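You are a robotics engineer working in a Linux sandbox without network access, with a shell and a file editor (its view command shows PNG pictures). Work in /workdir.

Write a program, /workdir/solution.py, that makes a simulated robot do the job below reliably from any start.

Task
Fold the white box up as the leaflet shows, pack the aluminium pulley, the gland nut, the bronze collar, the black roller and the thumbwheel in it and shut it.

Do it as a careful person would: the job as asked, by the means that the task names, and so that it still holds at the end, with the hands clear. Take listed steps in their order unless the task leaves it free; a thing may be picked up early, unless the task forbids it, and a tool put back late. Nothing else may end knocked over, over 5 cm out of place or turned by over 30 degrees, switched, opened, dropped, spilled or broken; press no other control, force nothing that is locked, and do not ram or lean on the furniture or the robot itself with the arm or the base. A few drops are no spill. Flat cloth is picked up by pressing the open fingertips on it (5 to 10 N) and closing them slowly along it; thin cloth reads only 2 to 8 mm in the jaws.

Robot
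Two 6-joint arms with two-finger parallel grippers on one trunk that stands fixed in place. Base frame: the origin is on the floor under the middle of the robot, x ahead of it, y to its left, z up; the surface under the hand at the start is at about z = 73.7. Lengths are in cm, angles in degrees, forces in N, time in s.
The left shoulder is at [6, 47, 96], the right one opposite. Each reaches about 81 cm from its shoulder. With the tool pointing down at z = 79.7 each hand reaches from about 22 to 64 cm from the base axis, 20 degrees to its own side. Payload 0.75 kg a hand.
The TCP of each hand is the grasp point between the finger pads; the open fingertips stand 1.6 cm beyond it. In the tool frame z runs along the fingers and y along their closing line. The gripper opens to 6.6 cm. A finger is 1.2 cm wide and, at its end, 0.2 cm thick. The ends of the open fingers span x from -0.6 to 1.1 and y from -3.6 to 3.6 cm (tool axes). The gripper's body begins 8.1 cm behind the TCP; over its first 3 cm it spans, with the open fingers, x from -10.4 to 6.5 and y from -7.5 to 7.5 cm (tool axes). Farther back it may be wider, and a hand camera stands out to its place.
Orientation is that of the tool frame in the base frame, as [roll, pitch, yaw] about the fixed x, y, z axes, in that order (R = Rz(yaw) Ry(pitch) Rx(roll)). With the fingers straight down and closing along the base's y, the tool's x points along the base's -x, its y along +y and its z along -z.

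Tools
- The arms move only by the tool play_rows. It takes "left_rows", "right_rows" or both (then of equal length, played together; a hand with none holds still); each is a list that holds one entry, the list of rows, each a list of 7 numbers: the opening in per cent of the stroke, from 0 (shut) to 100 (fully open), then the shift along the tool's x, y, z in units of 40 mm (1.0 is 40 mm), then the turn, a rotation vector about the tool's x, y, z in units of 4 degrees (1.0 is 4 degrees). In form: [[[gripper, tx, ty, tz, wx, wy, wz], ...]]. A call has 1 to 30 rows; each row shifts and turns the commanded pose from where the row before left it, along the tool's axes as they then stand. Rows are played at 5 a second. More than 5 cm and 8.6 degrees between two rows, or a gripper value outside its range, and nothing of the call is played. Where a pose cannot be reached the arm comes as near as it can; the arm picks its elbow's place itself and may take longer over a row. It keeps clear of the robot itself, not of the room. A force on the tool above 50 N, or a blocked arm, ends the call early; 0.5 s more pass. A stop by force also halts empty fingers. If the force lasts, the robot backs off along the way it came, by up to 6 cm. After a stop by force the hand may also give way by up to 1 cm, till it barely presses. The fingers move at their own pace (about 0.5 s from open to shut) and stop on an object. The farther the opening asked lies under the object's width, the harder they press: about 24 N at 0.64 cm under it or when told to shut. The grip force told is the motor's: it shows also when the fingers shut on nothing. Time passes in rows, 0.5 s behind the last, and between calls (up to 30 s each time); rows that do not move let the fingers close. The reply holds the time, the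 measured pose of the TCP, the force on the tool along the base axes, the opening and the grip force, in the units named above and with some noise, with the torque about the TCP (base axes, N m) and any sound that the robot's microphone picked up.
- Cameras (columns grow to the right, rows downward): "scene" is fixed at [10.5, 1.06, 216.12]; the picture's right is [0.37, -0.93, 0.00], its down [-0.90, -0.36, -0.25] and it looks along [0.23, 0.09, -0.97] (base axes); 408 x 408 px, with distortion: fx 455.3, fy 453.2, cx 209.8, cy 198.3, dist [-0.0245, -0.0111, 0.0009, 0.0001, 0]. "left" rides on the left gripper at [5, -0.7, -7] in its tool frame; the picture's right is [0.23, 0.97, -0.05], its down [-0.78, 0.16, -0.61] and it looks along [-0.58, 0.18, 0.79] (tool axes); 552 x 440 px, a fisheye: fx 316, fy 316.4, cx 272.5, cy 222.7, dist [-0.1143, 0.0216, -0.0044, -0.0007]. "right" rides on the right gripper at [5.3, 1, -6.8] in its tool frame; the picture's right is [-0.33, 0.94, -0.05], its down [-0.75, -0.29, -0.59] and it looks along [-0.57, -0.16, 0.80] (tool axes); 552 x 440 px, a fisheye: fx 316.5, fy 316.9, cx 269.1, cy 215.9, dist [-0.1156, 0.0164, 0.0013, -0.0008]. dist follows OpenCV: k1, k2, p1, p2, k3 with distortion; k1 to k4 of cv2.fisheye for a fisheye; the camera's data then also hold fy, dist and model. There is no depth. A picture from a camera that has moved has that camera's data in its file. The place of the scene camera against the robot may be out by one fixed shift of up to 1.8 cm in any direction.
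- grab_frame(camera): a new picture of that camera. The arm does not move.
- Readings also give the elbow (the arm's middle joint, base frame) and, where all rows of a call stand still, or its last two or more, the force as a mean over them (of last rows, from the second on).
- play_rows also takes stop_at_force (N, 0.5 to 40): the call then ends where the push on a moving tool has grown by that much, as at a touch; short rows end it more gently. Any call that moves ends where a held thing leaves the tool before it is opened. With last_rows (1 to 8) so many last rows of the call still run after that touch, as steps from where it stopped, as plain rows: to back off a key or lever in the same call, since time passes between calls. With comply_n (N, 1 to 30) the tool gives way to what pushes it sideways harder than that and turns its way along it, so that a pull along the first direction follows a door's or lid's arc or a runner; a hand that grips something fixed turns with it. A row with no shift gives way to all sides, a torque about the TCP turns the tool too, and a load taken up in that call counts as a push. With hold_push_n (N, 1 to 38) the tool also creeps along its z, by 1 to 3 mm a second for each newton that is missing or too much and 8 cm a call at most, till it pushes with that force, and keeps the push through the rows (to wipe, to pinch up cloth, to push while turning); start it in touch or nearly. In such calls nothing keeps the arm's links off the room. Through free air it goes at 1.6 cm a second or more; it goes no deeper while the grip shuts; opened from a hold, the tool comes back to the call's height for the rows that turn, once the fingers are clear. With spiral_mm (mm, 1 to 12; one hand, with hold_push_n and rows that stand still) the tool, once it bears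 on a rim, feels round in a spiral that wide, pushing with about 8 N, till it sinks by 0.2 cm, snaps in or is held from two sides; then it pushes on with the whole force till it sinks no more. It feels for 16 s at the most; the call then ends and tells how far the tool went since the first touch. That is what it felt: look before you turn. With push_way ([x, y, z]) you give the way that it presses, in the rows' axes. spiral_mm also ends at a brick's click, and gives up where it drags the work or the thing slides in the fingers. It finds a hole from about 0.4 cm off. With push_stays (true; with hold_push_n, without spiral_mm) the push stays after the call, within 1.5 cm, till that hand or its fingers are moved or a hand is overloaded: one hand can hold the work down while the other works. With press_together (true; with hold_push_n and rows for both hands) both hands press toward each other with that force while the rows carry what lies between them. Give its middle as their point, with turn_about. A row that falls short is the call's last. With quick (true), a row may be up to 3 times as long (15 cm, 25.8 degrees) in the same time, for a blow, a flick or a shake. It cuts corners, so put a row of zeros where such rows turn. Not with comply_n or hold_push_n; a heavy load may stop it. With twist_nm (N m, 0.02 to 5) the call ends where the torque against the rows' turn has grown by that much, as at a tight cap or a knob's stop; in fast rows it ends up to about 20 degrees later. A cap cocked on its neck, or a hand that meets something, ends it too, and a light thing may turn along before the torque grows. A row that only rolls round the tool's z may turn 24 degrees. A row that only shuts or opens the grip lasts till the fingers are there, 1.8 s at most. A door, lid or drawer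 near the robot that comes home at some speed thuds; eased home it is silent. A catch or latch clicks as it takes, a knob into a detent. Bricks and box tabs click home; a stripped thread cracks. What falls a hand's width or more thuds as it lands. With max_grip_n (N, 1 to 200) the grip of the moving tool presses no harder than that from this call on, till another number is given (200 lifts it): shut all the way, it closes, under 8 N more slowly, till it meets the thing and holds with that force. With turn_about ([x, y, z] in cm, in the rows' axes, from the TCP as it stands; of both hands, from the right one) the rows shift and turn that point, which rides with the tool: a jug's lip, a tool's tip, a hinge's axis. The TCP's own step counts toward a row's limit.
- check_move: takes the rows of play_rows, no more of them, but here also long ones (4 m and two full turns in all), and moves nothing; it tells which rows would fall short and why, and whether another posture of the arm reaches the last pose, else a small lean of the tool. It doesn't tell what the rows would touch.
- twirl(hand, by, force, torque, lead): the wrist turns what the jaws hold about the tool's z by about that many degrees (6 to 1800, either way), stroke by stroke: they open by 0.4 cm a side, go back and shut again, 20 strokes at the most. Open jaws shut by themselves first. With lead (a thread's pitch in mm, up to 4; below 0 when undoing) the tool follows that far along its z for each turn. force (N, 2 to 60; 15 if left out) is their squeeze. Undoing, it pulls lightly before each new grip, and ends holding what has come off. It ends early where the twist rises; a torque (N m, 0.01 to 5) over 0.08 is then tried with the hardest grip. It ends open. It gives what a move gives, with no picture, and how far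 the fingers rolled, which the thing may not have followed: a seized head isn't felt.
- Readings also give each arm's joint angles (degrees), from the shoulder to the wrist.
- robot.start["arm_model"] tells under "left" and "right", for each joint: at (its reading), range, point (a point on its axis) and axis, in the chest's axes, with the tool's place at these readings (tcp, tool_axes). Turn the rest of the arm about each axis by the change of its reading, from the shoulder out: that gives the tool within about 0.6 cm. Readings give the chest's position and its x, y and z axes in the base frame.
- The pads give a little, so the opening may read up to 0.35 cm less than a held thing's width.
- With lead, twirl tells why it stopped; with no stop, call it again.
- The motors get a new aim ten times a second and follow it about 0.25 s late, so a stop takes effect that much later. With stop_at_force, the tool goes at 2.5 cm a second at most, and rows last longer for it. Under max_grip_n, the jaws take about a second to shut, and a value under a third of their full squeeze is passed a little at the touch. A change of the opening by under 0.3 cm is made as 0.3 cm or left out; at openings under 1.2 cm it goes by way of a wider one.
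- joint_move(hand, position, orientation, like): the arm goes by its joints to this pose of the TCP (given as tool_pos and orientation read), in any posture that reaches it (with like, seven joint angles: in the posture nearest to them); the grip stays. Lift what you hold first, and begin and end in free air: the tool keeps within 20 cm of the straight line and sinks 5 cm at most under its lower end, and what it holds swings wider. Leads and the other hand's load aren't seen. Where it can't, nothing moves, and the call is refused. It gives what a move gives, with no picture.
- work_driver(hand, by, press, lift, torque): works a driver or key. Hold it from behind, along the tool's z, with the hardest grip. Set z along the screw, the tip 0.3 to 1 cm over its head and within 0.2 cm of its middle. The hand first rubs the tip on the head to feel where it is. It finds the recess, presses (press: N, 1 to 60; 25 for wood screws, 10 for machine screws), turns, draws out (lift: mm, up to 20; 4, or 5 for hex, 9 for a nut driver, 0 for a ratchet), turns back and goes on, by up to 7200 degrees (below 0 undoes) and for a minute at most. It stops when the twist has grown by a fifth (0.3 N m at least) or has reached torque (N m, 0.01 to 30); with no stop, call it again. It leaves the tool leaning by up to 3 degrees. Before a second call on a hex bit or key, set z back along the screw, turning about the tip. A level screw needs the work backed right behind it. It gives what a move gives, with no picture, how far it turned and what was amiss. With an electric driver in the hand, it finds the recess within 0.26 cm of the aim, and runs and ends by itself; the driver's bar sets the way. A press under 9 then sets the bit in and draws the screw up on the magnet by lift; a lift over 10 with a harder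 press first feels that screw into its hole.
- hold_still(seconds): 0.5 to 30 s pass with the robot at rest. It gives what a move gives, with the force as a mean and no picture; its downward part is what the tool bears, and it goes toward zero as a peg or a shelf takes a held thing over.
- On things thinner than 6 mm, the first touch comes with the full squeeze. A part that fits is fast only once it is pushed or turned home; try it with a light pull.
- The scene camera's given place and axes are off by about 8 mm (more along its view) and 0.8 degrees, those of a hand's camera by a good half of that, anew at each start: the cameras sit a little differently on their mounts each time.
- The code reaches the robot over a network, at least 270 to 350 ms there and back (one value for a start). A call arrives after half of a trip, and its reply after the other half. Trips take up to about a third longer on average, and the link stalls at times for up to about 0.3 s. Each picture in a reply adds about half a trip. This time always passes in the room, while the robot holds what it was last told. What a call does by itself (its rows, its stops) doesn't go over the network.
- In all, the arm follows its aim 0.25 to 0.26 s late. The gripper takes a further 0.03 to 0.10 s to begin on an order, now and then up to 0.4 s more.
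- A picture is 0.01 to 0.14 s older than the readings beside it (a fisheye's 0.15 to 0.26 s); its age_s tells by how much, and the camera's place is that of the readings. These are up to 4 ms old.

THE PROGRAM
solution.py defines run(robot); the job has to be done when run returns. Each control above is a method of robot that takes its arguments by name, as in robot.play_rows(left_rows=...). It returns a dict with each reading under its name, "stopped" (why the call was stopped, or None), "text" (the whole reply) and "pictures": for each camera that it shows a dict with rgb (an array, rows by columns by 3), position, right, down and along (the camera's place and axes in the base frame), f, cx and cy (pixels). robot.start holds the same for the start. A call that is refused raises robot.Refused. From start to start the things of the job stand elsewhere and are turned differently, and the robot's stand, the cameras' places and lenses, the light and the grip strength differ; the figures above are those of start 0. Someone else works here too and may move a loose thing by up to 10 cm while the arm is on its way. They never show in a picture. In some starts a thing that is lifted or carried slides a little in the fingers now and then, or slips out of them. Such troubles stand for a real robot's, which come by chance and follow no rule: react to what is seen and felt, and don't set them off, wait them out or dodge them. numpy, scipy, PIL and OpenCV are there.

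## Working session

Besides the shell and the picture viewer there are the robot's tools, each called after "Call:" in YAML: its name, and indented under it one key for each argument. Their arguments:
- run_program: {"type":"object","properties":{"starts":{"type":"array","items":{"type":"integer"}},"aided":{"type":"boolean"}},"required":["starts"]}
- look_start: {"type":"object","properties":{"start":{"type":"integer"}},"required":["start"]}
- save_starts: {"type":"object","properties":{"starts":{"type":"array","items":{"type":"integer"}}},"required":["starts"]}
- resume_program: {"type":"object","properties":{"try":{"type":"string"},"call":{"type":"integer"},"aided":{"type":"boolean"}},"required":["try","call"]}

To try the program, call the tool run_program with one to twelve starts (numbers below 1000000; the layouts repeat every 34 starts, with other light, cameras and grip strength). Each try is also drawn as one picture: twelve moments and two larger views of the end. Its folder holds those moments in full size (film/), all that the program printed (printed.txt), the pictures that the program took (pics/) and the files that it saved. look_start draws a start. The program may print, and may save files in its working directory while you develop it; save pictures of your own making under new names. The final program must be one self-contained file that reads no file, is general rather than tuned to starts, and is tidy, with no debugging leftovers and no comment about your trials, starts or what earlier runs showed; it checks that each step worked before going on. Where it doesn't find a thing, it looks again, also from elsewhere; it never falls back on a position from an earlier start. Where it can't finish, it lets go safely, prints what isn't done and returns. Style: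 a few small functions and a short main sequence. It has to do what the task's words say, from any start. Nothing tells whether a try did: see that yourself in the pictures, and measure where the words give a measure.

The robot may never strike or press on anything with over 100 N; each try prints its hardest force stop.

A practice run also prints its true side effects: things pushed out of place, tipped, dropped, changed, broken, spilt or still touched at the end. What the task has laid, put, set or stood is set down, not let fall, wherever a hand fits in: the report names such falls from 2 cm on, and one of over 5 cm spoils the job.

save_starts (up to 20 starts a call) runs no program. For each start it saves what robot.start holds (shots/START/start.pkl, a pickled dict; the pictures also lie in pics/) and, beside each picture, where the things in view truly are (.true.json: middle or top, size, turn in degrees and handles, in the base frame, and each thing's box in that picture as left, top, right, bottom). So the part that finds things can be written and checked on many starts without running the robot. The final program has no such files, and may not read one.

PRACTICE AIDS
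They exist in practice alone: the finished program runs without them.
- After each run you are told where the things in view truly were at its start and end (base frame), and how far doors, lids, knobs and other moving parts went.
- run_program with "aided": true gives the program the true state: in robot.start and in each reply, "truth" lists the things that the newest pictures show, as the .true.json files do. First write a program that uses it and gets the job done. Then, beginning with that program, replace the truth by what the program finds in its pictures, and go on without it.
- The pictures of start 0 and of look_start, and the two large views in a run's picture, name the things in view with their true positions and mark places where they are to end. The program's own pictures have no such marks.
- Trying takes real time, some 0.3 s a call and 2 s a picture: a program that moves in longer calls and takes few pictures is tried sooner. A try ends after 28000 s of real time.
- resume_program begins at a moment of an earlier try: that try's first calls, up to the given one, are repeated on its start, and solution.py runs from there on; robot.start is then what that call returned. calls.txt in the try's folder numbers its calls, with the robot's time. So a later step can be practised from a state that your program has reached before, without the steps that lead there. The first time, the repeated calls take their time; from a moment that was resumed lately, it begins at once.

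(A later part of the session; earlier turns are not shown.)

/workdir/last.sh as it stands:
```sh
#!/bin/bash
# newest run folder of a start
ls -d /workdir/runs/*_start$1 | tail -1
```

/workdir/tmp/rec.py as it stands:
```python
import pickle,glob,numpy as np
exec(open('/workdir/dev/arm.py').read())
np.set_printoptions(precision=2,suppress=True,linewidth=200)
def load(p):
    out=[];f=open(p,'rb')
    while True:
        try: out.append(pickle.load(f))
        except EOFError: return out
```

```bash
cd /workdir && cat src/4job.py src/6pack.py
```

```text
# ---- Finding things and finding room ----

# First views of the table: the fingertips' x and y, and how far the fingers lean ahead and inward.
SURVEY = [(28, 46, -3, 0), (42, 44, 15, 0), (40, 18, 28, 10), (33, 15, 6, 12), (29, 14, -8, 8)]


def stand_gap(points):
    return ((points - [STAND_EDGE, 0, STAND_TOP]) @ np.array([X, unit([0.15, 0, 1])]).T).max(axis=1)


def leaning(way, tilt):
    return way * sind(tilt) - Z * cosd(tilt)


def outward(hand, point):
    return unit((point - SHOULDER[hand]) * [1, 1, 0])


def nearer_hand(point):
    return 'left' if point[1] > 0 else 'right'


class Job:
    """The hands, and what their cameras have found of the box, the parts, the table and the leaflet."""

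    def __init__(self, robot):
        self.robot, self.hands, self.done = robot, Hands(robot, self.free_air), set()
        self.box = self.leaflet = self.table = self.ground = self.parts = None
        self.camera = {hand: Camera(arm, self.picture(hand)) for hand, arm in self.hands.arm.items()}

    def picture(self, hand):
        return self.robot.grab_frame(camera=hand)['pictures'][hand]

    def snap(self, hand, to):
        self.hands.go(hand, to)
        self.hands.open(hand)
        return self.camera[hand].view(self.picture(hand))

    def room(self, hand, path):
        """What a path has left, in cm, from each of the arm's limits, from the leaflet and from the robot's stand."""
        points, radii = balls(path)
        return [*self.hands.arm[hand].slack(path), (self.leaflet.gap(points) - radii).min(), (stand_gap(points) - radii).min()]

    def free_air(self, points):
        gaps = [stand_gap(points)]
        if self.leaflet:
            gaps += [self.leaflet.gap(points), cdist(points, self.box.points()).min(axis=1), points[:, 2] - self.box.middle[2] - 2]
        return np.min(gaps, axis=0)

    def survey_views(self, shift=0):
        views = {}
        for hand, s in SIDE.items():
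            self.hands.park(OTHER[hand])
            views[hand] = [self.snap(hand, dict(tip=np.array([x, s * (y + shift), 106.0]),
                                                R=frame([sind(ahead), -s * sind(inward), -1], -X)))
                           for x, y, ahead, inward in SURVEY]
            self.hands.park(hand)
        return views

    def close_poses(self, hand, count=6):
        """Poses that look at the blank from close by, with the arm's joints as different as they can be."""
        chance, arm, camera, poses = np.random.default_rng(0), self.hands.arm[hand], self.camera[hand], []
        for x, y, swing, tilt, roll in chance.uniform([-4, -5, -1, 5, -2.3], [4, 18, 1, 55, 2.3], (500, 5)):
            target = self.box.at([x, y, 0])
            way = turn(Z, swing) @ outward(hand, target)
            R = frame(leaning(way, tilt), -way) @ turn(Z, roll)
            to = dict(tip=target - R @ (28 * camera.aim + camera.mount.place), R=R)
            if to['tip'][2] > target[2] + 11 and min(self.room(hand, [to])) > 3 and self.leaflet.gap(to['tip'][None]) > 18:
                poses.append((arm.joints_for(**to), to))
        chosen = poses[:1]
        while len(chosen) < min(count, len(poses)):
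            chosen.append(max(poses, key=lambda pose: min(np.linalg.norm(pose[0] - q) for q, _ in chosen)))
        return [to for _, to in sorted(chosen, key=lambda pose: pose[0][5])]

    def study(self, views):
        for hand, own in views.items():
            if self.camera[hand].learn(own) < 0.7:
                raise Stuck(f'the {hand} camera does not show its fingers')
        return [self.camera[hand].read(view) for hand, own in views.items() for view in own]

    def survey(self, attempt):
        """Find everything on the table, and calibrate the arms against the flat blank."""
        taken, arms = self.survey_views(2 * attempt), self.hands.arm.values()
        views = self.study(taken)
        self.box = find_blank(views, 74)
        errors = calibrate(arms, views, self.box, np.zeros(22), (40, 30, 20, 12, 6, 3))
        self.leaflet = Leaflet(views, self.box)
        for hand in SIDE:
            taken[hand] = taken[hand] + [self.snap(hand, to) for to in self.close_poses(hand)]
            self.hands.park(hand)
        calibrate(arms, self.study(taken), self.box, errors, (30, 15, 8, 4, 3, 3))
        self.leaflet, self.table = Leaflet(views, self.box), find_table(views, self.box)
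        self.ground = self.box.middle[2] - HALF_CARD
        self.parts = find_parts(views, [48, 0, self.ground], (30, 62), 0.2)

    def lookout(self, hand, target, height):
        """The steepest view of a point from a height for which the hand has room."""
        camera, (tip, R) = self.camera[hand], self.hands.arm[OTHER[hand]].goal
        others = balls([dict(tip=tip, R=R)]), (self.box.points(), 0)

        def pose(tilt):
            R = frame(leaning(outward(hand, target), tilt), -X)
            sight = R @ camera.aim
            return dict(tip=target + sight * height / sight[2] - R @ camera.mount.place, R=R)
        return max(map(pose, range(0, 50, 5)),
                   key=lambda to: min(2, *self.room(hand, [to]), *[gap(balls([to]), other) - 4 for other in others]))

    def view_of(self, hand, target, height):
        return self.camera[hand].read(self.snap(hand, self.lookout(hand, target, height)))

    def view_of_box(self, hand):
        return self.view_of(hand, self.box.at([0, 12 if hand == self.box.lid_hand else -2, 0]), 41)

    def look(self, hoped=()):
        """Find the box again with both hands' cameras, and how far some folds have come that were hoped for."""
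        views = []
        for hand in SIDE:
            self.hands.park(OTHER[hand])
            views.append(self.view_of_box(hand))
            self.hands.park(hand)
        loose = [name for name in ('back wall', 'lid') if self.box.fold[name]]
        guesses = [{name: share * hoped[name] for name in hoped} for share in (1, 0.6, 0.3) if hoped] + [{}]
        fits = [track(views, self.leaflet, self.box.moved(self.box.place(), guess), loose, hoped) for guess in guesses]
        self.box = max(fits, key=lambda fit: fit[1])[0]
        return views

    def glance(self, hand):
        """Find the box again while the other hand holds it."""
        before = self.box.middle
        self.box = track([self.view_of_box(hand)], self.leaflet, self.box)[0]
        if np.linalg.norm(self.box.middle - before) > 1.5:
            raise Stuck('the box has moved')

    def find_part(self, name):
        """Look at a part from close by; if it is not where it was, look over the whole table."""
        for shift in (0, 5, 10):
            if name in self.parts:
                spot = self.parts.pop(name)
                self.hands.park(OTHER[nearer_hand(spot)])
                self.parts |= find_parts([self.view_of(nearer_hand(spot), spot, 27)], spot, (12, 12), 0.28)
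                if name in self.parts:
                    return self.parts[name]
            views = [self.camera[hand].read(view) for hand, own in self.survey_views(shift).items() for view in own]
            self.parts |= find_parts(views, [48, 0, self.ground], (30, 62), 0.2)
        raise Unseen(f'the {name} is not to be seen')


def best_place(job, box, plan, result):
    """The nearest place with room for the paths of plan(box) and for the box, before and after it is folded as in result."""
    shapes = box.local(np.array([box.points(), box.moved(box.place(), result).points()]))
    nearest = np.where(shapes[..., 2].max(axis=0) > 1, STAND_EDGE, STAND_EDGE - 6)
    on_table = [[-9.5 if result.get('lid', 0) > 80 else -4, y, 0] for y in (-6, 8)]

    def room(place):
        trial = box.moved(place)
        points = trial.at(shapes)
        return np.r_[np.ravel([job.room(*work) for work in plan(trial).items()]), job.leaflet.gap(points[0]).min(),
                     (points[..., 0] - nearest).min(), job.table.inside(trial.at(on_table))]

    def settle(first):
        def cramp(d):
            left = room(here + d * scale)
            return np.r_[np.minimum(left - 2.2, 0), 3 * np.minimum(left - 0.8, 0), 0.04 * d]
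        place = here + least_squares(cramp, first, ftol=0.01, x_scale=5).x * scale
        return place, room(place).min()
    here, scale = box.place(), np.array([1, 1, 0.05])
    best = here, room(here).min()
    for first in ([0, 0, 0], [0, -10, 6], [0, 10, -6], [0, -10, -6], [0, 10, 6]):
        if best[1] < 0.9:
            found = settle(first)
            best = found if found[1] > best[1] + 0.3 else best
    DEV['room'] = room(best[0])  # dev
    return best[0]


def toward_box(box, hand):
    return -Y if hand == box.lid_hand else Y


def waypoint(box, point, z, x, grip=100, finger=0 * X, push=0 * X):
    """Puts the lowest corner of the fingertips, or of the pad on the side `finger`, at a point of the box."""
    A = box.axes()
    R = frame(A @ z, A @ x)
    corner = -0.49 * np.clip(R[2, 0] * 5, -1, 1) * R[:, 0] + np.sign(R[:, 1] @ A @ finger) * 0.033 * grip * R[:, 1]
    return dict(tip=box.at(point) - corner, R=R, grip=grip, push=A @ push)


def hold_path(box, hand, spot, force=33):
    """Down from above until the fingertips press on a spot of the blank; steeper and wider between upright walls."""
    walled = box.fold['front wall'] > 45 and hand == box.front_hand
    distance = np.linalg.norm((box.at([*spot, 0]) - SHOULDER[hand])[:2])
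    way, tilt = toward_box(box, hand), min(20 if walled else 38, np.interp(distance, [35, 54], [0, 38]))
    return [waypoint(box, [*spot, z], leaning(way, tilt), -way, grip=100 if walled else 50, push=-f * Z)
            for z, f in ((10, 0), (0.7, 0), (HALF_CARD, force))]


# ---- Packing, and the job as a whole ----

PACKING_TILT = 18
# Each new attempt at a fold presses a little harder, up to the hardest one.
ATTEMPTS, HARDEST_ATTEMPT = 7, 4


def grasp_pose(spot, heading, tilt, height=0.0):
    """Fingers on both sides of a part at a spot, leaning toward a heading."""
    way = X * cosd(heading) + Y * sind(heading)
    return dict(tip=spot + (height + 0.35 + 0.49 * abs(sind(tilt))) * Z + 0.8 * sind(tilt) * way, R=frame(leaning(way, tilt), -way))


def heading_of(way):
    return np.degrees(np.arctan2(way[1], way[0]))


def best_heading(job, hand, name, spot, tilt):
    """The heading at which the open hand has room round a part at a spot on the table, or None."""
    others = [(job.box.points(), 0.5)] + [([at + Z], PARTS[other][0] + 0.3) for other, at in job.parts.items() if other != name]

    def room(heading):
        path = [grasp_pose(spot, heading, tilt, height) for height in (0, 4, 9)]
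        return min(1.5, *job.room(hand, path), *[gap(balls(path), other) for other in others])
    heading = max(heading_of(outward(hand, spot)) + np.array(sorted(range(-90, 91, 15), key=abs)), key=room)
    return heading if room(heading) > 0.2 else None


def carry_path(job, source, target, tilt):
    """Up from one grasp (spot and heading), just over whatever of the box lies between, and down to another."""
    line, points = np.linspace(np.r_[source], np.r_[target], 16), job.box.points()
    tops = (points[:, 2] - 3 * np.maximum(cdist(line[:, :2], points[:, :2]) - 9, 0)).max(axis=1, initial=job.ground)
    return ([grasp_pose(*source, tilt)] + [grasp_pose(p[:3], p[3], tilt, top + 3 - p[2]) for p, top in zip(line, tops)]
            + [grasp_pose(*target, tilt, 1.5), grasp_pose(*target, tilt)])


def move_part(job, hand, name, path):
    """Carry a part along a path; if the hand is stopped on the way, it goes back with the part."""
    hands, arm = job.hands, job.hands.arm[hand]
    first, last = (to | dict(tip=to['tip'] + 9 * Z, grip=100) for to in (path[0], path[-1]))
    hands.run_path(hand, [first, path[0] | dict(grip=100, pause=0), path[0] | dict(grip=0, pause=0.8)])
    try:
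        if not -0.6 < arm.width - 2 * PARTS[name][0] < 1.3:
            raise Stuck(f'the {name} is not well between the fingers')
        hands.follow(hand, path[1:-1] + [path[-1] | dict(grip=0, pause=0.4)], step=2.5)
        if arm.pose()[0][2] - arm.goal[0][2] > PART_HEIGHT + 0.5:
            raise Stuck(f'the {name} does not come down in its place')
    except Stuck:
        if arm.width > 1:
            hands.run_path(hand, path[cdist([arm.pose()[0]], [to['tip'] for to in path[:-2]]).argmin()::-1])
            hands.open(hand)
        raise
    finally:
        job.parts[name] = np.r_[arm.pose()[0][:2], job.ground]
    hands.move(hand, grip=min(100, (arm.width + 1.1) / 0.066), wait=4)
    hands.move(hand, tip=last['tip'])


def work_area(job, plans):
    """The ground that the box and the low parts of the hands will sweep in some plans, each with its folds."""
    box, points = job.box, []
    for plan, result in plans:
        place = best_place(job, box, plan, result)
        points += [box.moved(p).points() for p in np.linspace(box.place(), place, 3)]
        middles, radii = balls(sum(plan(box.moved(place)).values(), []))
        points.append(middles[middles[:, 2] - radii < job.ground + 3])
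        box = box.moved(place, result)
    return Area(np.concatenate(points))


def set_aside(job, _, name, area):
    """Put a part down within easy reach and well clear of an area."""
    spot = job.find_part(name)
    hand, spots = nearer_hand(spot), level(job.ground, GRID[::4, ::4]).reshape(-1, 3)
    apart = cdist(spots, [SHOULDER[hand] * [1, 1, 0.77]] + [at for other, at in job.parts.items() if other != name])
    spots = spots[(job.table.inside(spots) > 4.5) & (job.leaflet.gap(spots) > 7) & (apart.min(axis=1) > 7.5)
                  & (apart[:, 0] < 61) & (spots[:, 0] > 27)]
    spots = spots[np.argsort(np.maximum(area.inside(spots), -12) + 0.05 * np.linalg.norm(spots - spot, axis=1))]
    for tilt in (PACKING_TILT, 5, 30, -10, 42, -25):
        heading = best_heading(job, hand, name, spot, tilt)
        for target in spots[:40 * (heading is not None)]:
            end = best_heading(job, hand, name, target, tilt)
            if end is not None and min(job.room(hand, path := carry_path(job, (spot, heading), (target, end), tilt))) > 0.2:
                move_part(job, hand, name, path)
                return job.hands.park(hand)
    raise Stuck(f'the {name} cannot be taken where it lies')


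def make_room(job, attempt, plans):
    """Set parts aside and slide the box till the first of the plans can be carried out."""
    if attempt:
        job.look(plans[0][1])
    for _ in range(6):
        area, margin = work_area(job, plans[:1]), 4.5 + 0.2 * np.ptp(job.box.points()[:, 2])
        in_way = [name for name, spot in job.parts.items() if name not in job.done and area.inside([spot]) > -margin]
        for name in in_way:
            persist(job, set_aside, name, work_area(job, plans))
        place = best_place(job, job.box, *plans[0])
        if np.all(place == job.box.place()):
            return
        slide_box(job, place)
        job.look()


def persist(job, action, *details):
    """Try action(job, attempt, ...) again, from parked hands, when it gets stuck."""
    for attempt in range(ATTEMPTS):
        try:
            return action(job, attempt, *details)
        except (Stuck, job.robot.Refused):
            log('   STUCK', sys.exc_info()[1])  # dev
            job.hands.retreat()
            if attempt == ATTEMPTS - 1:
                raise


def seat(box, hand, name):
    return box.at([*PARTS[name][3], HALF_CARD]), heading_of(box.axes() @ toward_box(box, hand))


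def packing_paths(box):
    return {hand: [grasp_pose(*seat(box, hand, name), PACKING_TILT, height) for name in PARTS
                   for height in (0, 19 if hand == box.lid_hand else 10)] for hand in SIDE}


def put_in_box(job, attempt, name, spot):
    """Carry a part from a spot to its seat, by way of an easier spot if need be, and see that it is there."""
    if best_heading(job, nearer_hand(spot), name, spot, PACKING_TILT) is None:
        if job.box.holds(spot):
            return
        set_aside(job, attempt, name, Area(job.box.points()))
        spot = job.find_part(name)
    hand = nearer_hand(spot)
    heading = best_heading(job, hand, name, spot, PACKING_TILT)
    if heading is None:
        raise Stuck(f'the {name} cannot be taken where it lies')
    path = carry_path(job, (spot, heading), seat(job.box, hand, name), PACKING_TILT)
    move_part(job, hand, name, path)
    job.hands.play({hand: [path[-3]]})
    job.hands.park(hand)
    seen = find_parts(job.look(), job.box.middle, (10, 10), 0.2)
    if name not in seen or not job.box.holds(seen[name]):
        raise Stuck(f'the {name} does not show in the box')


def pack(job, attempt, name):
    """A part that left the fingers inside the box and shows nowhere else is taken to be hidden in it."""
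    if attempt:
        job.look()
    let_go_inside = attempt and name in job.parts and job.box.holds(job.parts[name])
    try:
        spot = job.find_part(name)
        if np.linalg.norm(spot - job.box.at([*PARTS[name][3], 0])) > 1.5:
            put_in_box(job, attempt, name, spot)
    except Unseen:
        if not let_go_inside:
            raise
    job.done.add(name)


def plan_of(step):
    return functools.partial(step_paths, step), step.result


def fold(job, attempt, step, *later):
    """Do a step of the leaflet. It gets stuck unless the fingers feel the card come along."""
    hands, hand = job.hands, worker(step, job.box)
    make_room(job, attempt, [plan_of(s) for s in (step, *later)])
    hands.run_path(OTHER[hand], step.hold(job.box, OTHER[hand]))
    job.glance(hand)
    hands.go(hand, step.path(job.box, step.name)[0])
    if step.work:
        step.work(job, step.name, min(attempt, HARDEST_ATTEMPT))
    else:
        hands.follow(hand, step.path(job.box, step.name))
    hands.park(hand)
    hands.let_go(OTHER[hand])
    job.box.fold |= step.result
    job.look(step.result if step is SHUT else ())
    if step is SHUT and sum(job.box.fold[name] for name in step.result) < 168:
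        raise Stuck('the lid does not stay shut')
    job.done.add(step.name)


def run(robot):
    job, steps = Job(robot), FOLDS + [SHUT]
    try:
        persist(job, Job.survey)
        for i in range(len(FOLDS)):
            persist(job, fold, *steps[i:])
        persist(job, make_room, [(packing_paths, {}), plan_of(SHUT)])
        for name in PARTS:
            persist(job, pack, name)
        persist(job, fold, SHUT)
    except (Stuck, robot.Refused) as trouble:
        left = [name for name in (*(step.name for step in FOLDS), *PARTS, SHUT.name) if name not in job.done]
        print(f'Stopped because {trouble}. Not folded, packed or shut: {", ".join(left)}.')
```

```bash
cd /workdir && cat lg.sh tmp/lat.py mky.py dev/y11.py; ls runs 2>/dev/null | tail -5; ls; cat dev/wrap.py | head -120
```

```text
#!/bin/bash
# lg.sh RUN:START FROM_PATTERN [N] : log lines from a pattern on ; with N=0 only the ## lines
f=/workdir/runs/${1%:*}_start${1#*:}/log.txt
if [ "${3:-0}" = 0 ]; then awk -v p="$2" '$0~p{o=1} o&&/^##|STUCK|click|thud|Error/' $f | sed 's/ cpu[0-9.]*//; s/.*heard: \([a-z, ]*\) heard.*/  \1/; s/^#* //' | cut -c1-130; else awk -v p="$2" '$0~p{o=1} o' $f | grep -v '^[0-9]* *$' | sed 's/ box=([^)]*)//; s/ *$//' | head -$3 | cut -c1-150; fi
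import sys,glob,re
for run in sys.argv[1:]:
  for d in sorted(glob.glob(f'/workdir/runs/{run}_start*')):
    t=open(d+'/log.txt').read()
    if 'STEP front wall' not in t: continue
    t=t.split('STEP front wall',1)[1].split('STEP back wall')[0]
    for att in t.split('glance')[1:]:
        out=[]
        for l in att.split('\n'):
            for m in re.finditer(r'[lr]\[(\S+) (\S+) (\S+)\] e\[.*?\] F\[(\S+) (\S+) (\S+)\] w(\S+)',l):
                x,y,z,fx,fy,fz,w=map(float,m.groups())
                if y<-5 and w<3: out.append(f'{w}@{z}({abs(fy):.0f},{fz:.0f})')
            if 'click,' in l or 'heard' in l: out.append('CLICK')
            if 'STUCK' in l: out.append('X')
            if ' look ' in l: out.append(' '.join(re.findall(r'[FTI]=\d+',l)))
        print(d[-3:],' '.join(out).replace('F=90 T=90 I=90',''))
# mky.py EXPERIMENT_FILE STEP RUN:START... : dev build that goes on from the program's own state before a step (no truth needed)
import sys,pickle,base64,zlib,subprocess,numpy as np
D=[]
for s in sys.argv[3:]:
    d='/workdir/runs/%s_start%s'%tuple(s.split(':')); t=[float(l.split()[1]) for l in open(d+'/log.txt') if 'STEP '+sys.argv[2] in l][0]
    f=open(d+'/looks.pkl','rb'); first=l=pickle.load(f)
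    while float(l['t'])<=t: last=l; l=pickle.load(f)
    for c in first['camera'].values(): c['clear']=c['clear'].astype(np.uint8)
    D.append(dict(state=last['state'],camera=first['camera']))
blob=base64.b85encode(zlib.compress(pickle.dumps(D)))
open('/workdir/tmp/blob.py','w').write(f'''
import base64, zlib
SAVED = pickle.loads(zlib.decompress(base64.b85decode({blob!r})))
def revive(o):
    if isinstance(o, dict):
        d = {{k: revive(v) for k, v in o.items() if k != '__class__'}}
        if '__class__' in o: c = globals()[o['__class__']]; x = c.__new__(c); x.__dict__.update(d); return x
        return d
    return type(o)(revive(v) for v in o) if isinstance(o, (list, tuple)) else o
def restore(robot):
    job = Job(robot)
    l = min(revive(SAVED), key=lambda l: sum(np.abs(np.subtract(c.mount.focal + c.mount.centre, job.camera[h].mount.focal + job.camera[h].mount.centre)).sum() for h, c in l['camera'].items()))
    job.__dict__.update(l['state'])
    for h, c in l['camera'].items():
        a = job.hands.arm[h]; a.offset, a.tilt, a.shift = c.arm.offset, c.arm.tilt, c.arm.shift; a.goal = a.pose(); c.arm = a; c.clear = c.clear.astype(np.float32)
    job.camera = l['camera']; DEV['H'] = job.hands; DEV['box'] = job.box
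    return job
def run(robot):
    try: experiment(restore(robot))
    except Exception: log('## CRASH', traceback.format_exc()); print(traceback.format_exc()[-120:])
    log('###', clock(), 'END')
''')
subprocess.run(['/workdir/mk.sh','tmp/blob.py',sys.argv[1]])
def experiment(job):
    persist(job, fold, *(FOLDS + [SHUT])[6:])
073_start202
073_start203
074_start171
074_start172
074_start176
bak
dev
dev_ok040
dry.sh
final.sh
last.sh
lg.sh
mk.sh
mkx.py
mky.py
pics
rec.pkl
rec.py
runs
seg.py
shots
show.sh
solution.py
src
start0
sum.py
tmp

import sys, time, traceback
def clock(): return f"{DEV['H'].reply['time_s']:.0f}" if 'H' in DEV else '0'
def true_names(box):
    a, b = ('near', 'far') if box.way > 0 else ('far', 'near')
    return {n.replace('lid wing', 'wing').replace('lid flap', 'flap').replace('left', a).replace('right', b): k for n, k in SHORT.items()}
def mine(p, yaw=0):
    t, m = DEV['frames']; d = m[2] - np.radians(t[3])
    return np.r_[m[:2] + turn(Z, d)[:2, :2] @ (np.array(p[:2]) - t[:2]), np.radians(yaw) + d]
def compare(job):
    b = DEV['box'] = job.box; o = 'box' + vec(b.place() * [1, 1, 57.3], 1)
    if 'frames' in DEV:
        e = b.place() - mine(TRUTH['box'], TRUTH['box'][3]); e[2] = (np.degrees(e[2]) + 180) % 360 - 180
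        o += ' err' + vec(e, 1)
    return o + ' ' + ' '.join(f"{k}={b.fold[n]:.0f}" + (f"/{TRUTH[k]:.0f}" if k in TRUTH else '') for n, k in true_names(b).items()
                              if abs(b.fold[n] - TRUTH.get(k, b.fold[n])) > 7 or n in DEV.get('panels', ()) or n in ('back wall', 'lid') and b.fold[n])
def wrap(owner, name, before=None, after=None):
    f = owner[name] if isinstance(owner, dict) else getattr(owner, name)
    def g(*a, **k):
        if before: before(*a, **k)
        t = time.process_time(); r = f(*a, **k); DEV['cpu'] = f'cpu{time.process_time() - t:.1f}'
        if after: after(r, *a, **k)
        return r
    if isinstance(owner, dict): owner[name] = g
    else: setattr(owner, name, g)
def dev_picture(self, hand):
    r = self.robot.grab_frame(camera=hand); truth(r); DEV['pic'] = DEV.get('pic', 0) + 1
    DEV.setdefault('pics', []).append((hand, r['pictures'][hand]))
    return r['pictures'][hand]
Job.picture = dev_picture
def save(kind, job, **more):
    if DEV.get('dry'): return
    state = {k: v for k, v in job.__dict__.items() if k not in ('robot', 'hands', 'camera')}
    pics = [(h, dict(p, rgb=cv2.imencode('.png', p['rgb'])[1])) for h, p in DEV.pop('pics', [])]
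    with open('looks.pkl', 'ab') as f:
        pickle.dump(plain(dict(kind=kind, t=clock(), state=state, pics=pics, truth=dict(TRUTH), things={n: DEV[n] for n in PARTS if n in DEV}, frames=DEV.get('frames'), **more)), f)
def plain(o):
    if isinstance(o, dict): return {k: plain(v) for k, v in o.items()}
    if isinstance(o, (list, tuple)): return type(o)(plain(v) for v in o)
    if type(o).__name__ in ('Box', 'Leaflet', 'Area', 'Camera', 'Arm', 'View'): return {'__class__': type(o).__name__, **plain({k: v for k, v in o.__dict__.items() if not (type(o).__name__ == 'View' and np.ndim(v) > 1 and len(v) > 9)})}
    return o
def after_survey(r, job, *a):
    if 'box' in TRUTH:
        truth(job.robot.grab_frame(camera='scene')); DEV['frames'] = TRUTH['box'], job.box.place()
    log('##', clock(), 'survey', compare(job), TRUTH.get('box'), f'z {job.box.middle[2]:.2f} rms {np.median(np.abs(DEV.get("miss", [[0]])[0])):.2f}', 'leaf', vec(job.leaflet.foot, 0), DEV['cpu'], *[part(job, n) for n in job.parts])
    save('survey', job, camera=job.camera)
def part(job, n):
    return n.split()[-1] + vec(job.parts[n][:2], 0) + ('e' + vec(job.parts[n][:2] - mine(DEV[n]['centre'])[:2], 1) if 'frames' in DEV and n in DEV else '')
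def before_look(job, *a, **k): DEV['before'] = job.box.moved(job.box.place()); DEV['quiet'] = 1
def after_look(kind):
    def f(r, job, *a, **k):
        DEV['quiet'] = DEV.get('dry'); log('##', clock(), kind, f"p{DEV.get('pic')}", compare(job), DEV['cpu'], DEV.pop('note', '')); save(kind, job, before=DEV['before'], args=a)
    return f
def after_part(r, job, n, *a):
    log('##', clock(), 'part', part(job, n) if n in job.parts else n, DEV['cpu'], DEV.pop('note', '')); save('part', job, name=n)
def before_step(job, attempt, step, *a):
    DEV['panels'] = [n for n in step.result if 'ear' not in n or 'ear' in step.name]
    if not attempt: log('###', clock(), 'STEP', step.name)
G = globals()
wrap(Job, 'survey', lambda job, *a: DEV.update(quiet=1), after_survey)
wrap(Job, 'look', before_look, after_look('look'))
wrap(Job, 'glance', before_look, after_look('glance'))
wrap(Job, 'find_part', None, after_part)
wrap(G, 'fold', before_step)
wrap(G, 'pack', lambda job, attempt, name: attempt or log('###', clock(), 'STEP', name.split()[-1].upper()))
wrap(G, 'slide_box', lambda job, place: log('##', clock(), 'slide', vec(place * [1, 1, 57.3], 1), f"room {DEV['room'].min():.1f}"))
wrap(G, 'move_part', lambda job, hand, name, path: log('##', clock(), 'move', name, hand, vec(path[0]['tip'], 0), vec(path[-1]['tip'], 0), f"tilt {np.degrees(np.arccos(-path[0]['R'][2, 2])):.0f}"))
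real_run = run
def run(robot):
    truth(robot.start)
    try: real_run(robot)
    except Exception: log('## CRASH', traceback.format_exc()); print(traceback.format_exc()[-600:])
    log('###', clock(), 'END')
```

```bash
cd /workdir && ./lg.sh 074:172 'STEP front wall' 130
```

```text
### 610 STEP front wall
613 l[0.0 4.8 10.8] e[-0.03 0.16 0.52] F[-6 6 3] w6.6
616 l[0.0 4.6 0.5] e[0.00 -0.02 0.10] F[-4 8 28] w3.3
## 620 glance p54 box[36.3 -4.5 11.2] err[0.0 -0.0 0.2] F=0/0 T=0/-0 I=0/0 cpu0.1
623 r[0.2 -16.1 10.9] e[0.16 0.18 -0.18] F[10 6 -2] w6.6
625 r[-0.2 -16.4 1.0] e[-0.14 -0.16 0.03] F[-0 -1 9] w6.6
626 r[-0.2 -15.5 1.0] e[-0.28 0.16 -0.04] F[-4 -14 7] w6.6
632 r[0.0 -16.4 4.1] e[0.02 0.05 0.02] F[1 2 4] w6.6 I=24 T=1
634 r[-0.1 -14.9 2.1] e[-0.09 -0.03 -0.03] F[-6 -3 4] w6.6
636 r[0.1 -13.7 5.0] e[0.12 -0.02 0.13] F[0 -2 -7] w6.6 I=34 T=6 F=6
637 r[0.1 -11.9 6.9] e[0.15 -0.19 -0.06] F[-3 -5 -6] w6.6 I=48 T=12 F=14
639 r[0.1 -9.3 8.4] e[0.03 0.23 0.12] F[-2 -5 -4] w6.6 I=62 T=15 F=30
640 r[0.1 -7.2 9.3] e[0.11 0.07 0.03] F[-6 -9 2] w6.6 I=61 F=47
641 r[0.1 -5.2 9.6] e[0.05 0.27 0.13] F[-7 -8 3] w6.6 T=14 F=63 Lfe=87 Rfe=87 Rs=87
647 r[0.2 -14.7 13.8] e[0.20 -0.13 0.21] F[-1 -1 -6] w6.6 Ls=89 I=33 T=4 F=32 Rfe=85
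650 r[-0.0 -15.6 1.4] e[-0.01 0.00 0.13] F[-7 -4 4] w3.6 Lfe=86
654 r[0.0 -9.4 5.5] e[-0.04 0.26 0.13] F[-6 -8 1] w3.5 I=34 T=5 F=87 Lfe=89 Rfe=89
655 r[0.0 -8.9 5.4] e[-0.06 0.34 0.12] F[-6 -8 7] w3.6 I=36 T=6 F=90 Lfe=90 Rfe=90
656 r[-0.0 -8.7 5.3] e[-0.04 0.16 0.18] F[-6 -10 8] w3.6 I=44 T=10
657 r[-0.0 -8.6 5.1] e[-0.03 0.15 0.15] F[-8 -9 12] w3.6 I=51 T=13
658 l[0.0 4.7 0.6] e[0.08 -0.16 0.10] F[-2 6 27] w3.3 r[-0.0 -8.5 5.0] e[-0.03 0.13 0.12] F[-5 -8 15] w3.7 I=57 T=16
659 I=61 T=18
660 r[-0.0 -8.3 4.6] e[-0.03 0.13 0.01] F[-2 -2 17] w3.7 I=68 T=22
662 r[-0.0 -8.5 4.3] e[0.01 -0.12 -0.14] F[-4 -1 17] w3.8 I=95
663 r[0.0 -8.6 4.0] e[0.10 -0.28 -0.09] F[0 3 20] w3.8 I=115
664 r[-0.0 -8.9 4.2] e[0.06 -0.42 0.21] F[-5 0 13] w3.8 I=118 F=88 Lfe=89 Rfe=89
665 I=117 T=21
666 F=87
667 Rs=88
671 I=118
676 r[0.1 -8.1 2.8] e[0.19 -0.28 -0.05] F[-6 -4 11] w3.7 I=134 T=20 F=90 Lfe=90 Rfe=90 Rs=89
677 r[0.2 -7.9 2.2] e[0.29 -0.24 0.15] F[-6 -5 10] w3.6 T=22 Rs=90
678 r[0.3 -7.9 1.8] e[0.35 -0.21 0.25] F[-6 -2 11] w3.7 T=26
679 r[0.3 -7.9 1.4] e[0.38 -0.22 0.36] F[-6 -3 12] w3.7 I=132 T=30 F=91
681 l[-0.2 4.6 0.6] e[-0.11 -0.35 0.12] F[0 -4 24] w3.3 r[0.0 -7.9 1.0] e[0.05 -0.05 -0.36] F[7 19 -14] w0.8 I=123 T=57
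683 l[-0.1 4.6 0.6] e[-0.24 -0.50 0.12] F[-1 -7 22] w3.3 r[0.1 -8.2 1.1] e[0.15 -0.35 -0.32] F[1 18 -9] w1.4 I=122
685 I=121 T=58
686 I=120 T=59 F=90
688 r[0.3 -7.9 0.8] e[0.27 -0.09 0.29] F[-1 9 12] w1.3 T=60
691 r[0.1 -7.9 9.0] e[0.09 -0.06 0.04] F[-1 -1 -6] w6.6 I=78 T=33 F=52 Lfe=87 Rfe=87
697 r[-0.0 -7.6 9.1] e[-0.02 0.00 0.12] F[-0 -1 -6] w0.0 F=51 Lfe=88 Rfe=88
   STUCK the tabs of the inner wall have not clicked home
700 r[-1.7 -8.8 18.0] e[-0.09 -0.06 -0.68] F[-2 -0 -5] w6.6 Ls=90
702 r[-15.2 -36.8 30.6] e[0.40 0.07 0.24] F[6 2 3] w6.6
704 l[-0.7 9.2 8.9] e[0.01 -0.38 -0.30] F[6 -7 -6] w3.3
706 l[1.9 49.3 30.5] e[0.38 -0.20 0.13] F[7 -2 3] w3.3
## 719 look p56 box[35.0 -3.1 11.2] err[0.0 -0.0 0.1] F=44/51 T=90/33 I=83/78 cpu3.9
726 l[0.1 4.8 10.8] e[0.08 0.17 0.49] F[-6 6 3] w6.6
729 l[-0.1 4.5 0.5] e[-0.10 -0.10 0.09] F[-4 5 26] w3.3
## 733 glance p57 box[35.1 -3.2 11.5] err[0.1 0.0 0.1] F=44/51 T=90/33 I=83/78 cpu0.1
735 r[0.4 -16.1 11.8] e[0.37 0.24 0.72] F[2 1 4] w6.6
738 r[0.3 -8.5 4.2] e[0.30 0.13 0.13] F[-5 -4 5] w6.6 F=52
740 r[0.2 -7.0 5.1] e[0.20 -0.05 0.06] F[2 -2 -7] w6.6 F=65
742 r[0.2 -5.9 5.5] e[0.26 -0.17 0.08] F[-6 -10 3] w6.6 F=82 Lfe=89 Rfe=89
743 r[0.2 -6.9 4.8] e[0.19 0.02 0.26] F[2 1 6] w3.7 F=85
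745 r[0.3 -7.6 4.0] e[0.21 0.22 1.15] F[-10 -8 24] w3.7 Ls=92 I=97 T=28 F=78 Lfe=95 Rfe=95
746 r[0.3 -7.4 3.4] e[0.22 0.26 1.43] F[-9 0 20] w3.8 I=107 T=27 F=86
748 r[0.3 -9.1 0.7] e[0.62 -1.38 -0.83] F[-7 2 12] w3.8 I=120 T=59 F=90 Lfe=90 Rfe=90
749 r[0.4 -9.1 0.5] e[0.63 -1.33 -0.60] F[-7 -2 9] w3.7 T=60
752 l[-0.4 4.4 0.6] e[-0.26 -0.39 0.17] F[-1 -4 26] w3.3 r[-0.1 -8.1 0.8] e[-0.06 -0.28 -0.64] F[7 19 -14] w0.8 Lbe=84 B=1 I=121 T=59
754 r[0.0 -8.3 0.9] e[0.11 -0.45 -0.53] F[6 23 -11] w1.5 T=58 F=91
755 l[-0.2 4.6 0.6] e[-0.39 -0.50 0.12] F[2 -10 23] w3.3 r[0.1 -8.2 0.7] e[0.14 -0.36 -0.44] F[-0 16 3] w1.5 B=0
757 T=59
758 I=120 F=90
761 r[0.0 -7.9 9.0] e[0.04 -0.06 0.02] F[0 -0 -6] w6.6 I=78 T=33 F=52 Lfe=88 Rfe=88
768 r[0.2 -7.7 9.1] e[0.20 -0.09 0.12] F[1 -1 -5] w0.0 T=34 F=50
   STUCK the tabs of the inner wall have not clicked home
770 r[0.2 -7.7 9.3] e[0.22 -0.01 0.31] F[1 0 -5] w6.6 Rs=92
771 r[-1.5 -8.9 18.0] e[-0.08 -0.06 -0.68] F[-1 -0 -6] w6.6
773 r[-14.3 -38.2 30.5] e[0.38 0.11 0.19] F[6 3 3] w6.6
774 l[-0.8 9.0 9.0] e[-0.03 -0.34 -0.31] F[5 -7 -6] w3.3
776 l[3.1 47.7 30.5] e[0.33 -0.19 0.18] F[6 -1 3] w3.3 T=33
## 790 look p59 box[33.7 -2.2 10.6] err[-0.1 -0.2 0.2] F=45/50 T=90/33 I=82/78 cpu3.5
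795 l[0.1 4.7 10.8] e[0.10 0.09 0.50] F[-3 6 2] w6.6
799 l[-0.1 4.6 0.5] e[-0.08 -0.06 0.08] F[-1 3 27] w3.3
## 803 glance p60 box[33.9 -2.3 10.8] err[-0.1 -0.0 0.5] F=45/50 T=90/33 I=82/78 cpu0.1
805 r[0.4 -16.0 11.8] e[0.32 0.29 0.68] F[1 2 3] w6.6
808 r[-0.1 -8.4 4.1] e[-0.12 0.15 0.03] F[-8 -6 4] w6.6 T=34 F=52 Lfe=89 Rfe=89
810 r[-0.1 -6.8 5.0] e[-0.15 0.08 -0.04] F[-1 -3 -8] w6.6 F=66
811 r[-0.1 -5.7 5.4] e[-0.07 -0.03 0.03] F[-9 -10 4] w6.6 F=85 Lfe=90 Rfe=90
813 r[0.1 -6.8 4.6] e[0.07 0.10 0.03] F[2 0 5] w3.7 F=86
815 r[0.2 -7.7 4.0] e[0.20 0.20 1.17] F[-10 -11 23] w3.7 I=96 T=30 F=78 Lfe=94 Rfe=93
816 r[0.2 -8.8 1.2] e[0.47 -1.17 -0.81] F[-6 -2 8] w3.7 I=121 T=56 F=90 Lfe=90 Rfe=90
817 r[0.3 -8.7 0.9] e[0.53 -1.05 -0.63] F[-6 -6 5] w3.7
818 r[0.4 -8.1 0.9] e[0.43 -0.35 -0.14] F[-5 -8 5] w3.7 I=118 T=50
820 l[-0.4 4.5 0.5] e[-0.13 -0.32 0.12] F[-1 -2 24] w3.3 r[0.1 -7.8 0.9] e[0.12 0.03 -0.51] F[7 22 -8] w0.8 I=122 T=57 F=91
823 r[0.2 -8.1 1.0] e[0.21 -0.29 -0.44] F[6 25 -10] w1.5 Rbe=84
824 l[-0.2 4.6 0.5] e[-0.21 -0.45 0.11] F[0 -10 24] w3.3 I=121 T=58
826 T=59
827 r[0.2 -7.9 0.8] e[0.23 -0.08 0.29] F[-5 6 13] w1.4 I=120 T=60 F=90
830 r[0.3 -7.8 9.1] e[0.25 0.08 0.10] F[-0 -0 -5] w6.6 I=78 T=33 F=52 Lfe=88 Rfe=88
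837 r[0.1 -7.6 8.9] e[0.07 0.02 -0.06] F[0 -1 -5] w0.0 T=34 F=50
   STUCK the tabs of the inner wall have not clicked home
838 r[0.1 -7.5 9.1] e[0.10 0.07 0.13] F[2 2 -4] w6.6
840 r[-1.5 -8.9 17.8] e[-0.12 -0.05 -0.71] F[0 -1 -5] w6.6
842 r[-13.0 -39.5 30.5] e[0.39 0.10 0.19] F[5 2 3] w6.6
843 l[-0.9 8.8 9.2] e[-0.01 -0.35 -0.22] F[5 -7 -5] w3.3
846 l[3.4 46.6 30.5] e[0.29 -0.20 0.14] F[6 -2 2] w3.3
## 858 look p62 box[32.5 -1.2 9.9] err[-0.1 -0.1 0.1] F=46/50 T=47/34 I=103/78 cpu3.6
864 l[0.1 4.8 10.6] e[0.06 0.20 0.39] F[-5 6 2] w6.6
868 l[-0.1 4.5 0.5] e[-0.07 -0.11 0.09] F[0 2 27] w3.3
## 872 glance p63 box[32.5 -1.3 9.9] err[-0.2 -0.1 0.2] F=46/50 T=47/34 I=103/78 cpu0.1
874 r[0.4 -16.0 11.7] e[0.32 0.35 0.62] F[2 2 3] w6.6
877 r[-0.2 -8.5 4.2] e[-0.17 0.07 0.17] F[-5 -6 3] w6.6
879 r[0.1 -6.8 5.2] e[0.03 0.13 0.17] F[-0 -4 -7] w6.6 F=67 Lfe=89 Rfe=89
880 r[0.1 -5.8 5.6] e[0.10 -0.13 0.18] F[-8 -10 6] w6.6 F=83
882 r[0.2 -6.9 4.6] e[0.23 0.02 0.09] F[1 0 6] w3.6 F=84
884 r[0.4 -7.8 4.3] e[0.36 0.08 1.40] F[-13 -14 28] w3.6 I=93 T=30 F=75 Lfe=91 Rfe=91
885 l[0.1 4.7 0.5] e[0.12 -0.03 0.07] F[3 -5 26] w3.3 r[0.5 -7.7 4.3] e[0.52 -0.00 2.27] F[-18 -17 43] w3.6 I=100 T=25 F=77 Lfe=94 Rfe=94
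886 r[0.4 -7.5 4.2] e[0.38 0.13 2.68] F[4 7 1] w3.6 I=95 T=32 F=79 Lfe=93 Rfe=89 stopped in row 3 (right hand): the force on the tool passed its limit
   STUCK stopped in row 3 (right hand): the force on the tool passed its limit at 50 N (the readings are from after the stop); the commanded pose is n
888 r[-0.8 -8.9 13.6] e[0.09 0.42 -0.26] F[7 9 -2] w3.6 I=78 T=33 F=52 Lfe=89
890 r[-11.6 -41.2 30.5] e[0.38 0.16 0.16] F[7 2 4] w3.6
891 l[-0.7 8.5 9.4] e[0.04 -0.35 -0.22] F[4 -8 -5] w3.3
893 l[3.4 45.1 30.4] e[0.28 -0.22 0.08] F[5 -1 2] w3.3
## 907 look p65 box[32.6 -1.2 9.9] err[-0.3 -0.1 -0.3] F=48/52 T=51/33 I=98/78 cpu2.9
912 l[0.1 4.7 10.7] e[0.04 0.16 0.41] F[-4 7 2] w6.6
915 l[0.1 4.6 0.5] e[0.10 0.08 0.09] F[-0 4 27] w3.3
## 919 glance p66 box[32.6 -1.3 10.6] err[-0.3 -0.1 0.3] F=48/52 T=51/33 I=98/78 cpu0.1
922 r[0.4 -16.0 11.8] e[0.34 0.30 0.66] F[2 1 3] w6.6
925 r[0.2 -8.8 4.0] e[0.27 -0.18 -0.05] F[-6 -6 4] w6.6 I=79 F=58
926 r[0.1 -6.9 5.1] e[0.08 0.01 0.05] F[-2 -3 -7] w6.6 I=78 F=65
928 r[0.1 -5.7 5.5] e[0.15 -0.01 0.08] F[-7 -10 4] w6.6 F=84 Lfe=90 Rfe=90
929 r[0.2 -6.9 4.6] e[0.16 0.01 0.06] F[5 1 4] w3.6
931 r[0.2 -7.9 4.3] e[0.25 -0.04 1.42] F[-12 -14 27] w3.6 I=93 T=31 F=75
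933 l[0.3 4.8 0.5] e[0.28 0.12 0.09] F[2 -3 29] w3.3 r[0.4 -7.7 4.0] e[0.39 -0.00 2.02] F[-13 -10 36] w3.7 I=103 T=25 F=80 Lfe=92 Rfe=91
934 r[0.2 -9.0 0.7] e[0.46 -1.38 -0.75] F[-6 4 13] w3.8 I=120 T=60 F=90 Lfe=90 Rfe=90
936 r[0.3 -9.0 0.4] e[0.55 -1.28 -0.70] F[-6 0 10] w3.7
938 l[-0.3 4.4 0.6] e[-0.16 -0.33 0.15] F[2 -6 25] w3.3 r[-0.3 -8.0 0.7] e[-0.25 -0.29 -0.66] F[2 14 -13] w0.8 B=1 I=121 T=59
940 r[0.1 -8.0 0.9] e[0.15 -0.21 -0.54] F[6 25 -11] w1.5 T=58 F=91
```

```bash
cd /workdir && cat dev/devlog.py | head -60; ls runs | sed 's/_start.*//' | uniq -c | tail -22 | tr '\n' ' '; ls runs/074_start172; cat rec.py
```

```text
import pickle
np.set_printoptions(precision=2, suppress=True, linewidth=220)
SHORT = {'left side': 'Ls', 'right side': 'Rs', 'left front ear': 'Lfe', 'right front ear': 'Rfe', 'left back ear': 'Lbe', 'right back ear': 'Rbe', 'front wall': 'F', 'wall top': 'T', 'inner wall': 'I', 'back wall': 'B', 'lid': 'Lid', 'left lid wing': 'Lw', 'right lid wing': 'Rw', 'lid flap': 'Fl'}
TRUTH = {}
NCALL = [0]
def log(*a):
    with open('log.txt', 'a') as f: print(*a, file=f)
DEV = {}
PIV = {'Ls': (-10.15, 0), 'Rs': (10.15, 0), 'F': (0, -8.15), 'B': (0, 8.15)}
def truth(reply):
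    P, yaws, b = [], [], None
    for t in reply.get('truth') or []:
        n = t['name']
        if n == 'white box': b = t; P.append((0, 0, *t['centre'][:2])); yaws.append(t['yaw'])
        elif n[10:] in SHORT:
            k = SHORT[n[10:]]; TRUTH[k] = t['now']
            if k in PIV: P.append((*PIV[k], *t['pivot'][:2]))
            if k == 'Lid' and abs(TRUTH.get('B', 0)) < 2: P.append((0, 13.26, *t['pivot'][:2]))
            if k == 'Fl' and abs(TRUTH.get('B', 0)) + abs(TRUTH.get('Lid', 0)) < 2: P.append((0, 28.58, *t['pivot'][:2]))
        elif 'white' not in n: DEV[n] = t
    if b:
        P = np.array(P); u = (P[:, 0] + 1j * P[:, 1]) * np.exp(1j * np.radians(b['yaw'])); v = P[:, 2] + 1j * P[:, 3]
        d = np.angle(np.sum(np.conj(u - u.mean()) * (v - v.mean())) + 33); c = v.mean() - u.mean() * np.exp(1j * d)
        TRUTH['box'] = (round(float(c.real), 1), round(float(c.imag), 1), b['centre'][2], round(float(b['yaw'] + np.degrees(d)), 1), b['tilt'])
    return ' '.join(f'{k}={v}' if k == 'box' else f'{k}={round(v)}' for k, v in TRUTH.items() )
LAST = ['']
ORIGIN = np.zeros(3)
def vec(v, d=2): return '[' + ' '.join(f'{x:.{d}f}' for x in v) + ']'
def dev_reply(H, r):
    DEV['H'] = H
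    extra = [l[:130] for l in r['text'].split('\n') if not l.startswith(('left_', 'right_', 'chest', 'time_s', 'left joints', 'right joints'))]
    extra += [f'{k}={r[k]}' for k in r if k not in ('text','truth','stopped','pictures','time_s','arm_model') and not k.startswith(('left', 'right', 'chest'))]
    extra = [e for e in extra if e.strip() and 'stops so far' not in e]
    t = truth(r); parts = []
    for h, a in H.arm.items():
        p = a.pose()[0]
        if np.linalg.norm(p - getattr(a, 'shown', 0)) > 0.15:
            parts.append(f"{h[0]}{vec((p-DEV['box'].middle)@DEV['box'].axes() if 'box' in DEV else p,1)} e{vec(p-a.goal[0])} F{vec(a.force,0)} w{a.width:.1f}"); a.shown = p; a.shown_goal = a.goal
    if not DEV.get('quiet') or extra or r['stopped']: log(f"{r['time_s']:.0f}", *parts, ' '.join(w for w in t.replace(', ', ',').split() if w not in LAST[0].replace(', ', ',').split()), r['stopped'] or '', *extra); LAST[0] = t
    with open('rec.pkl', 'ab') as f:
        pickle.dump(dict(t=r['time_s'], truth=dict(TRUTH), **{h: dict(q=a.q, cmd=a.command, aim=a.aim, lean=a.lean.copy(), push=a.push, pose=a.pose(), goal=a.goal, F=a.force, M=r[h + '_wrist_torque'], w=a.width, gf=r[h + '_grip_force']) for h, a in H.arm.items()}), f)
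def dev_way(hand, to, ways, cost):
    if cost(ways[0]) >= 6 and DEV.get('dry'):
        c = [cost(w) for w in ways]; log('   way', hand, vec(DEV['H'].arm[hand].goal[0], 0), vec(to['tip'], 0), f'{c[0]:.0f} -> #{np.argmin(c)} {min(c):.0f}')
      1 053      12 054       1 055       1 056      12 057       1 058       1 059       1 060       1 061       1 062      12 063      12 064       1 065      12 066      12 067       1 068       1 069       1 070       1 071       1 072      12 073       3 074 calls.txt
film
film.png
log.txt
looks.pkl
pics
printed.txt
rec.pkl
solution.py
import pickle,numpy as np,sys,subprocess
d=sys.argv[1]
d=subprocess.getoutput(f'/workdir/last.sh {d}') if d.isdigit() else '/workdir/runs/'+d
t0,t1=float(sys.argv[2]),float(sys.argv[3]); keys=sys.argv[4:]
f=open(d+'/rec.pkl','rb'); R=[]
while True:
    try: R.append(pickle.load(f))
    except EOFError: break
v=lambda a,n=1:'['+' '.join(f'{x:.{n}f}' for x in a)+']'
for r in R:
    if t0<r['t']<t1:
        b=r['truth'].get('box',(0,0,0,0)); c,s=np.cos(np.radians(b[3])),np.sin(np.radians(b[3])); A=np.array([[c,-s,0],[s,c,0],[0,0,1]])
        print(f"{r['t']:.0f}",*[h[0]+v((r[h]['pose'][0]-b[:3])@A)+'e'+v((r[h]['pose'][0]-r[h]['goal'][0])@A)+'p'+v(r[h]['push']@A,0)+f"w{r[h]['w']:.1f}" for h in('left','right') if abs(r[h]['pose'][0][1])<44],v(b[:4]),*[f"{k}={r['truth'].get(k,0):.0f}" for k in keys])
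```

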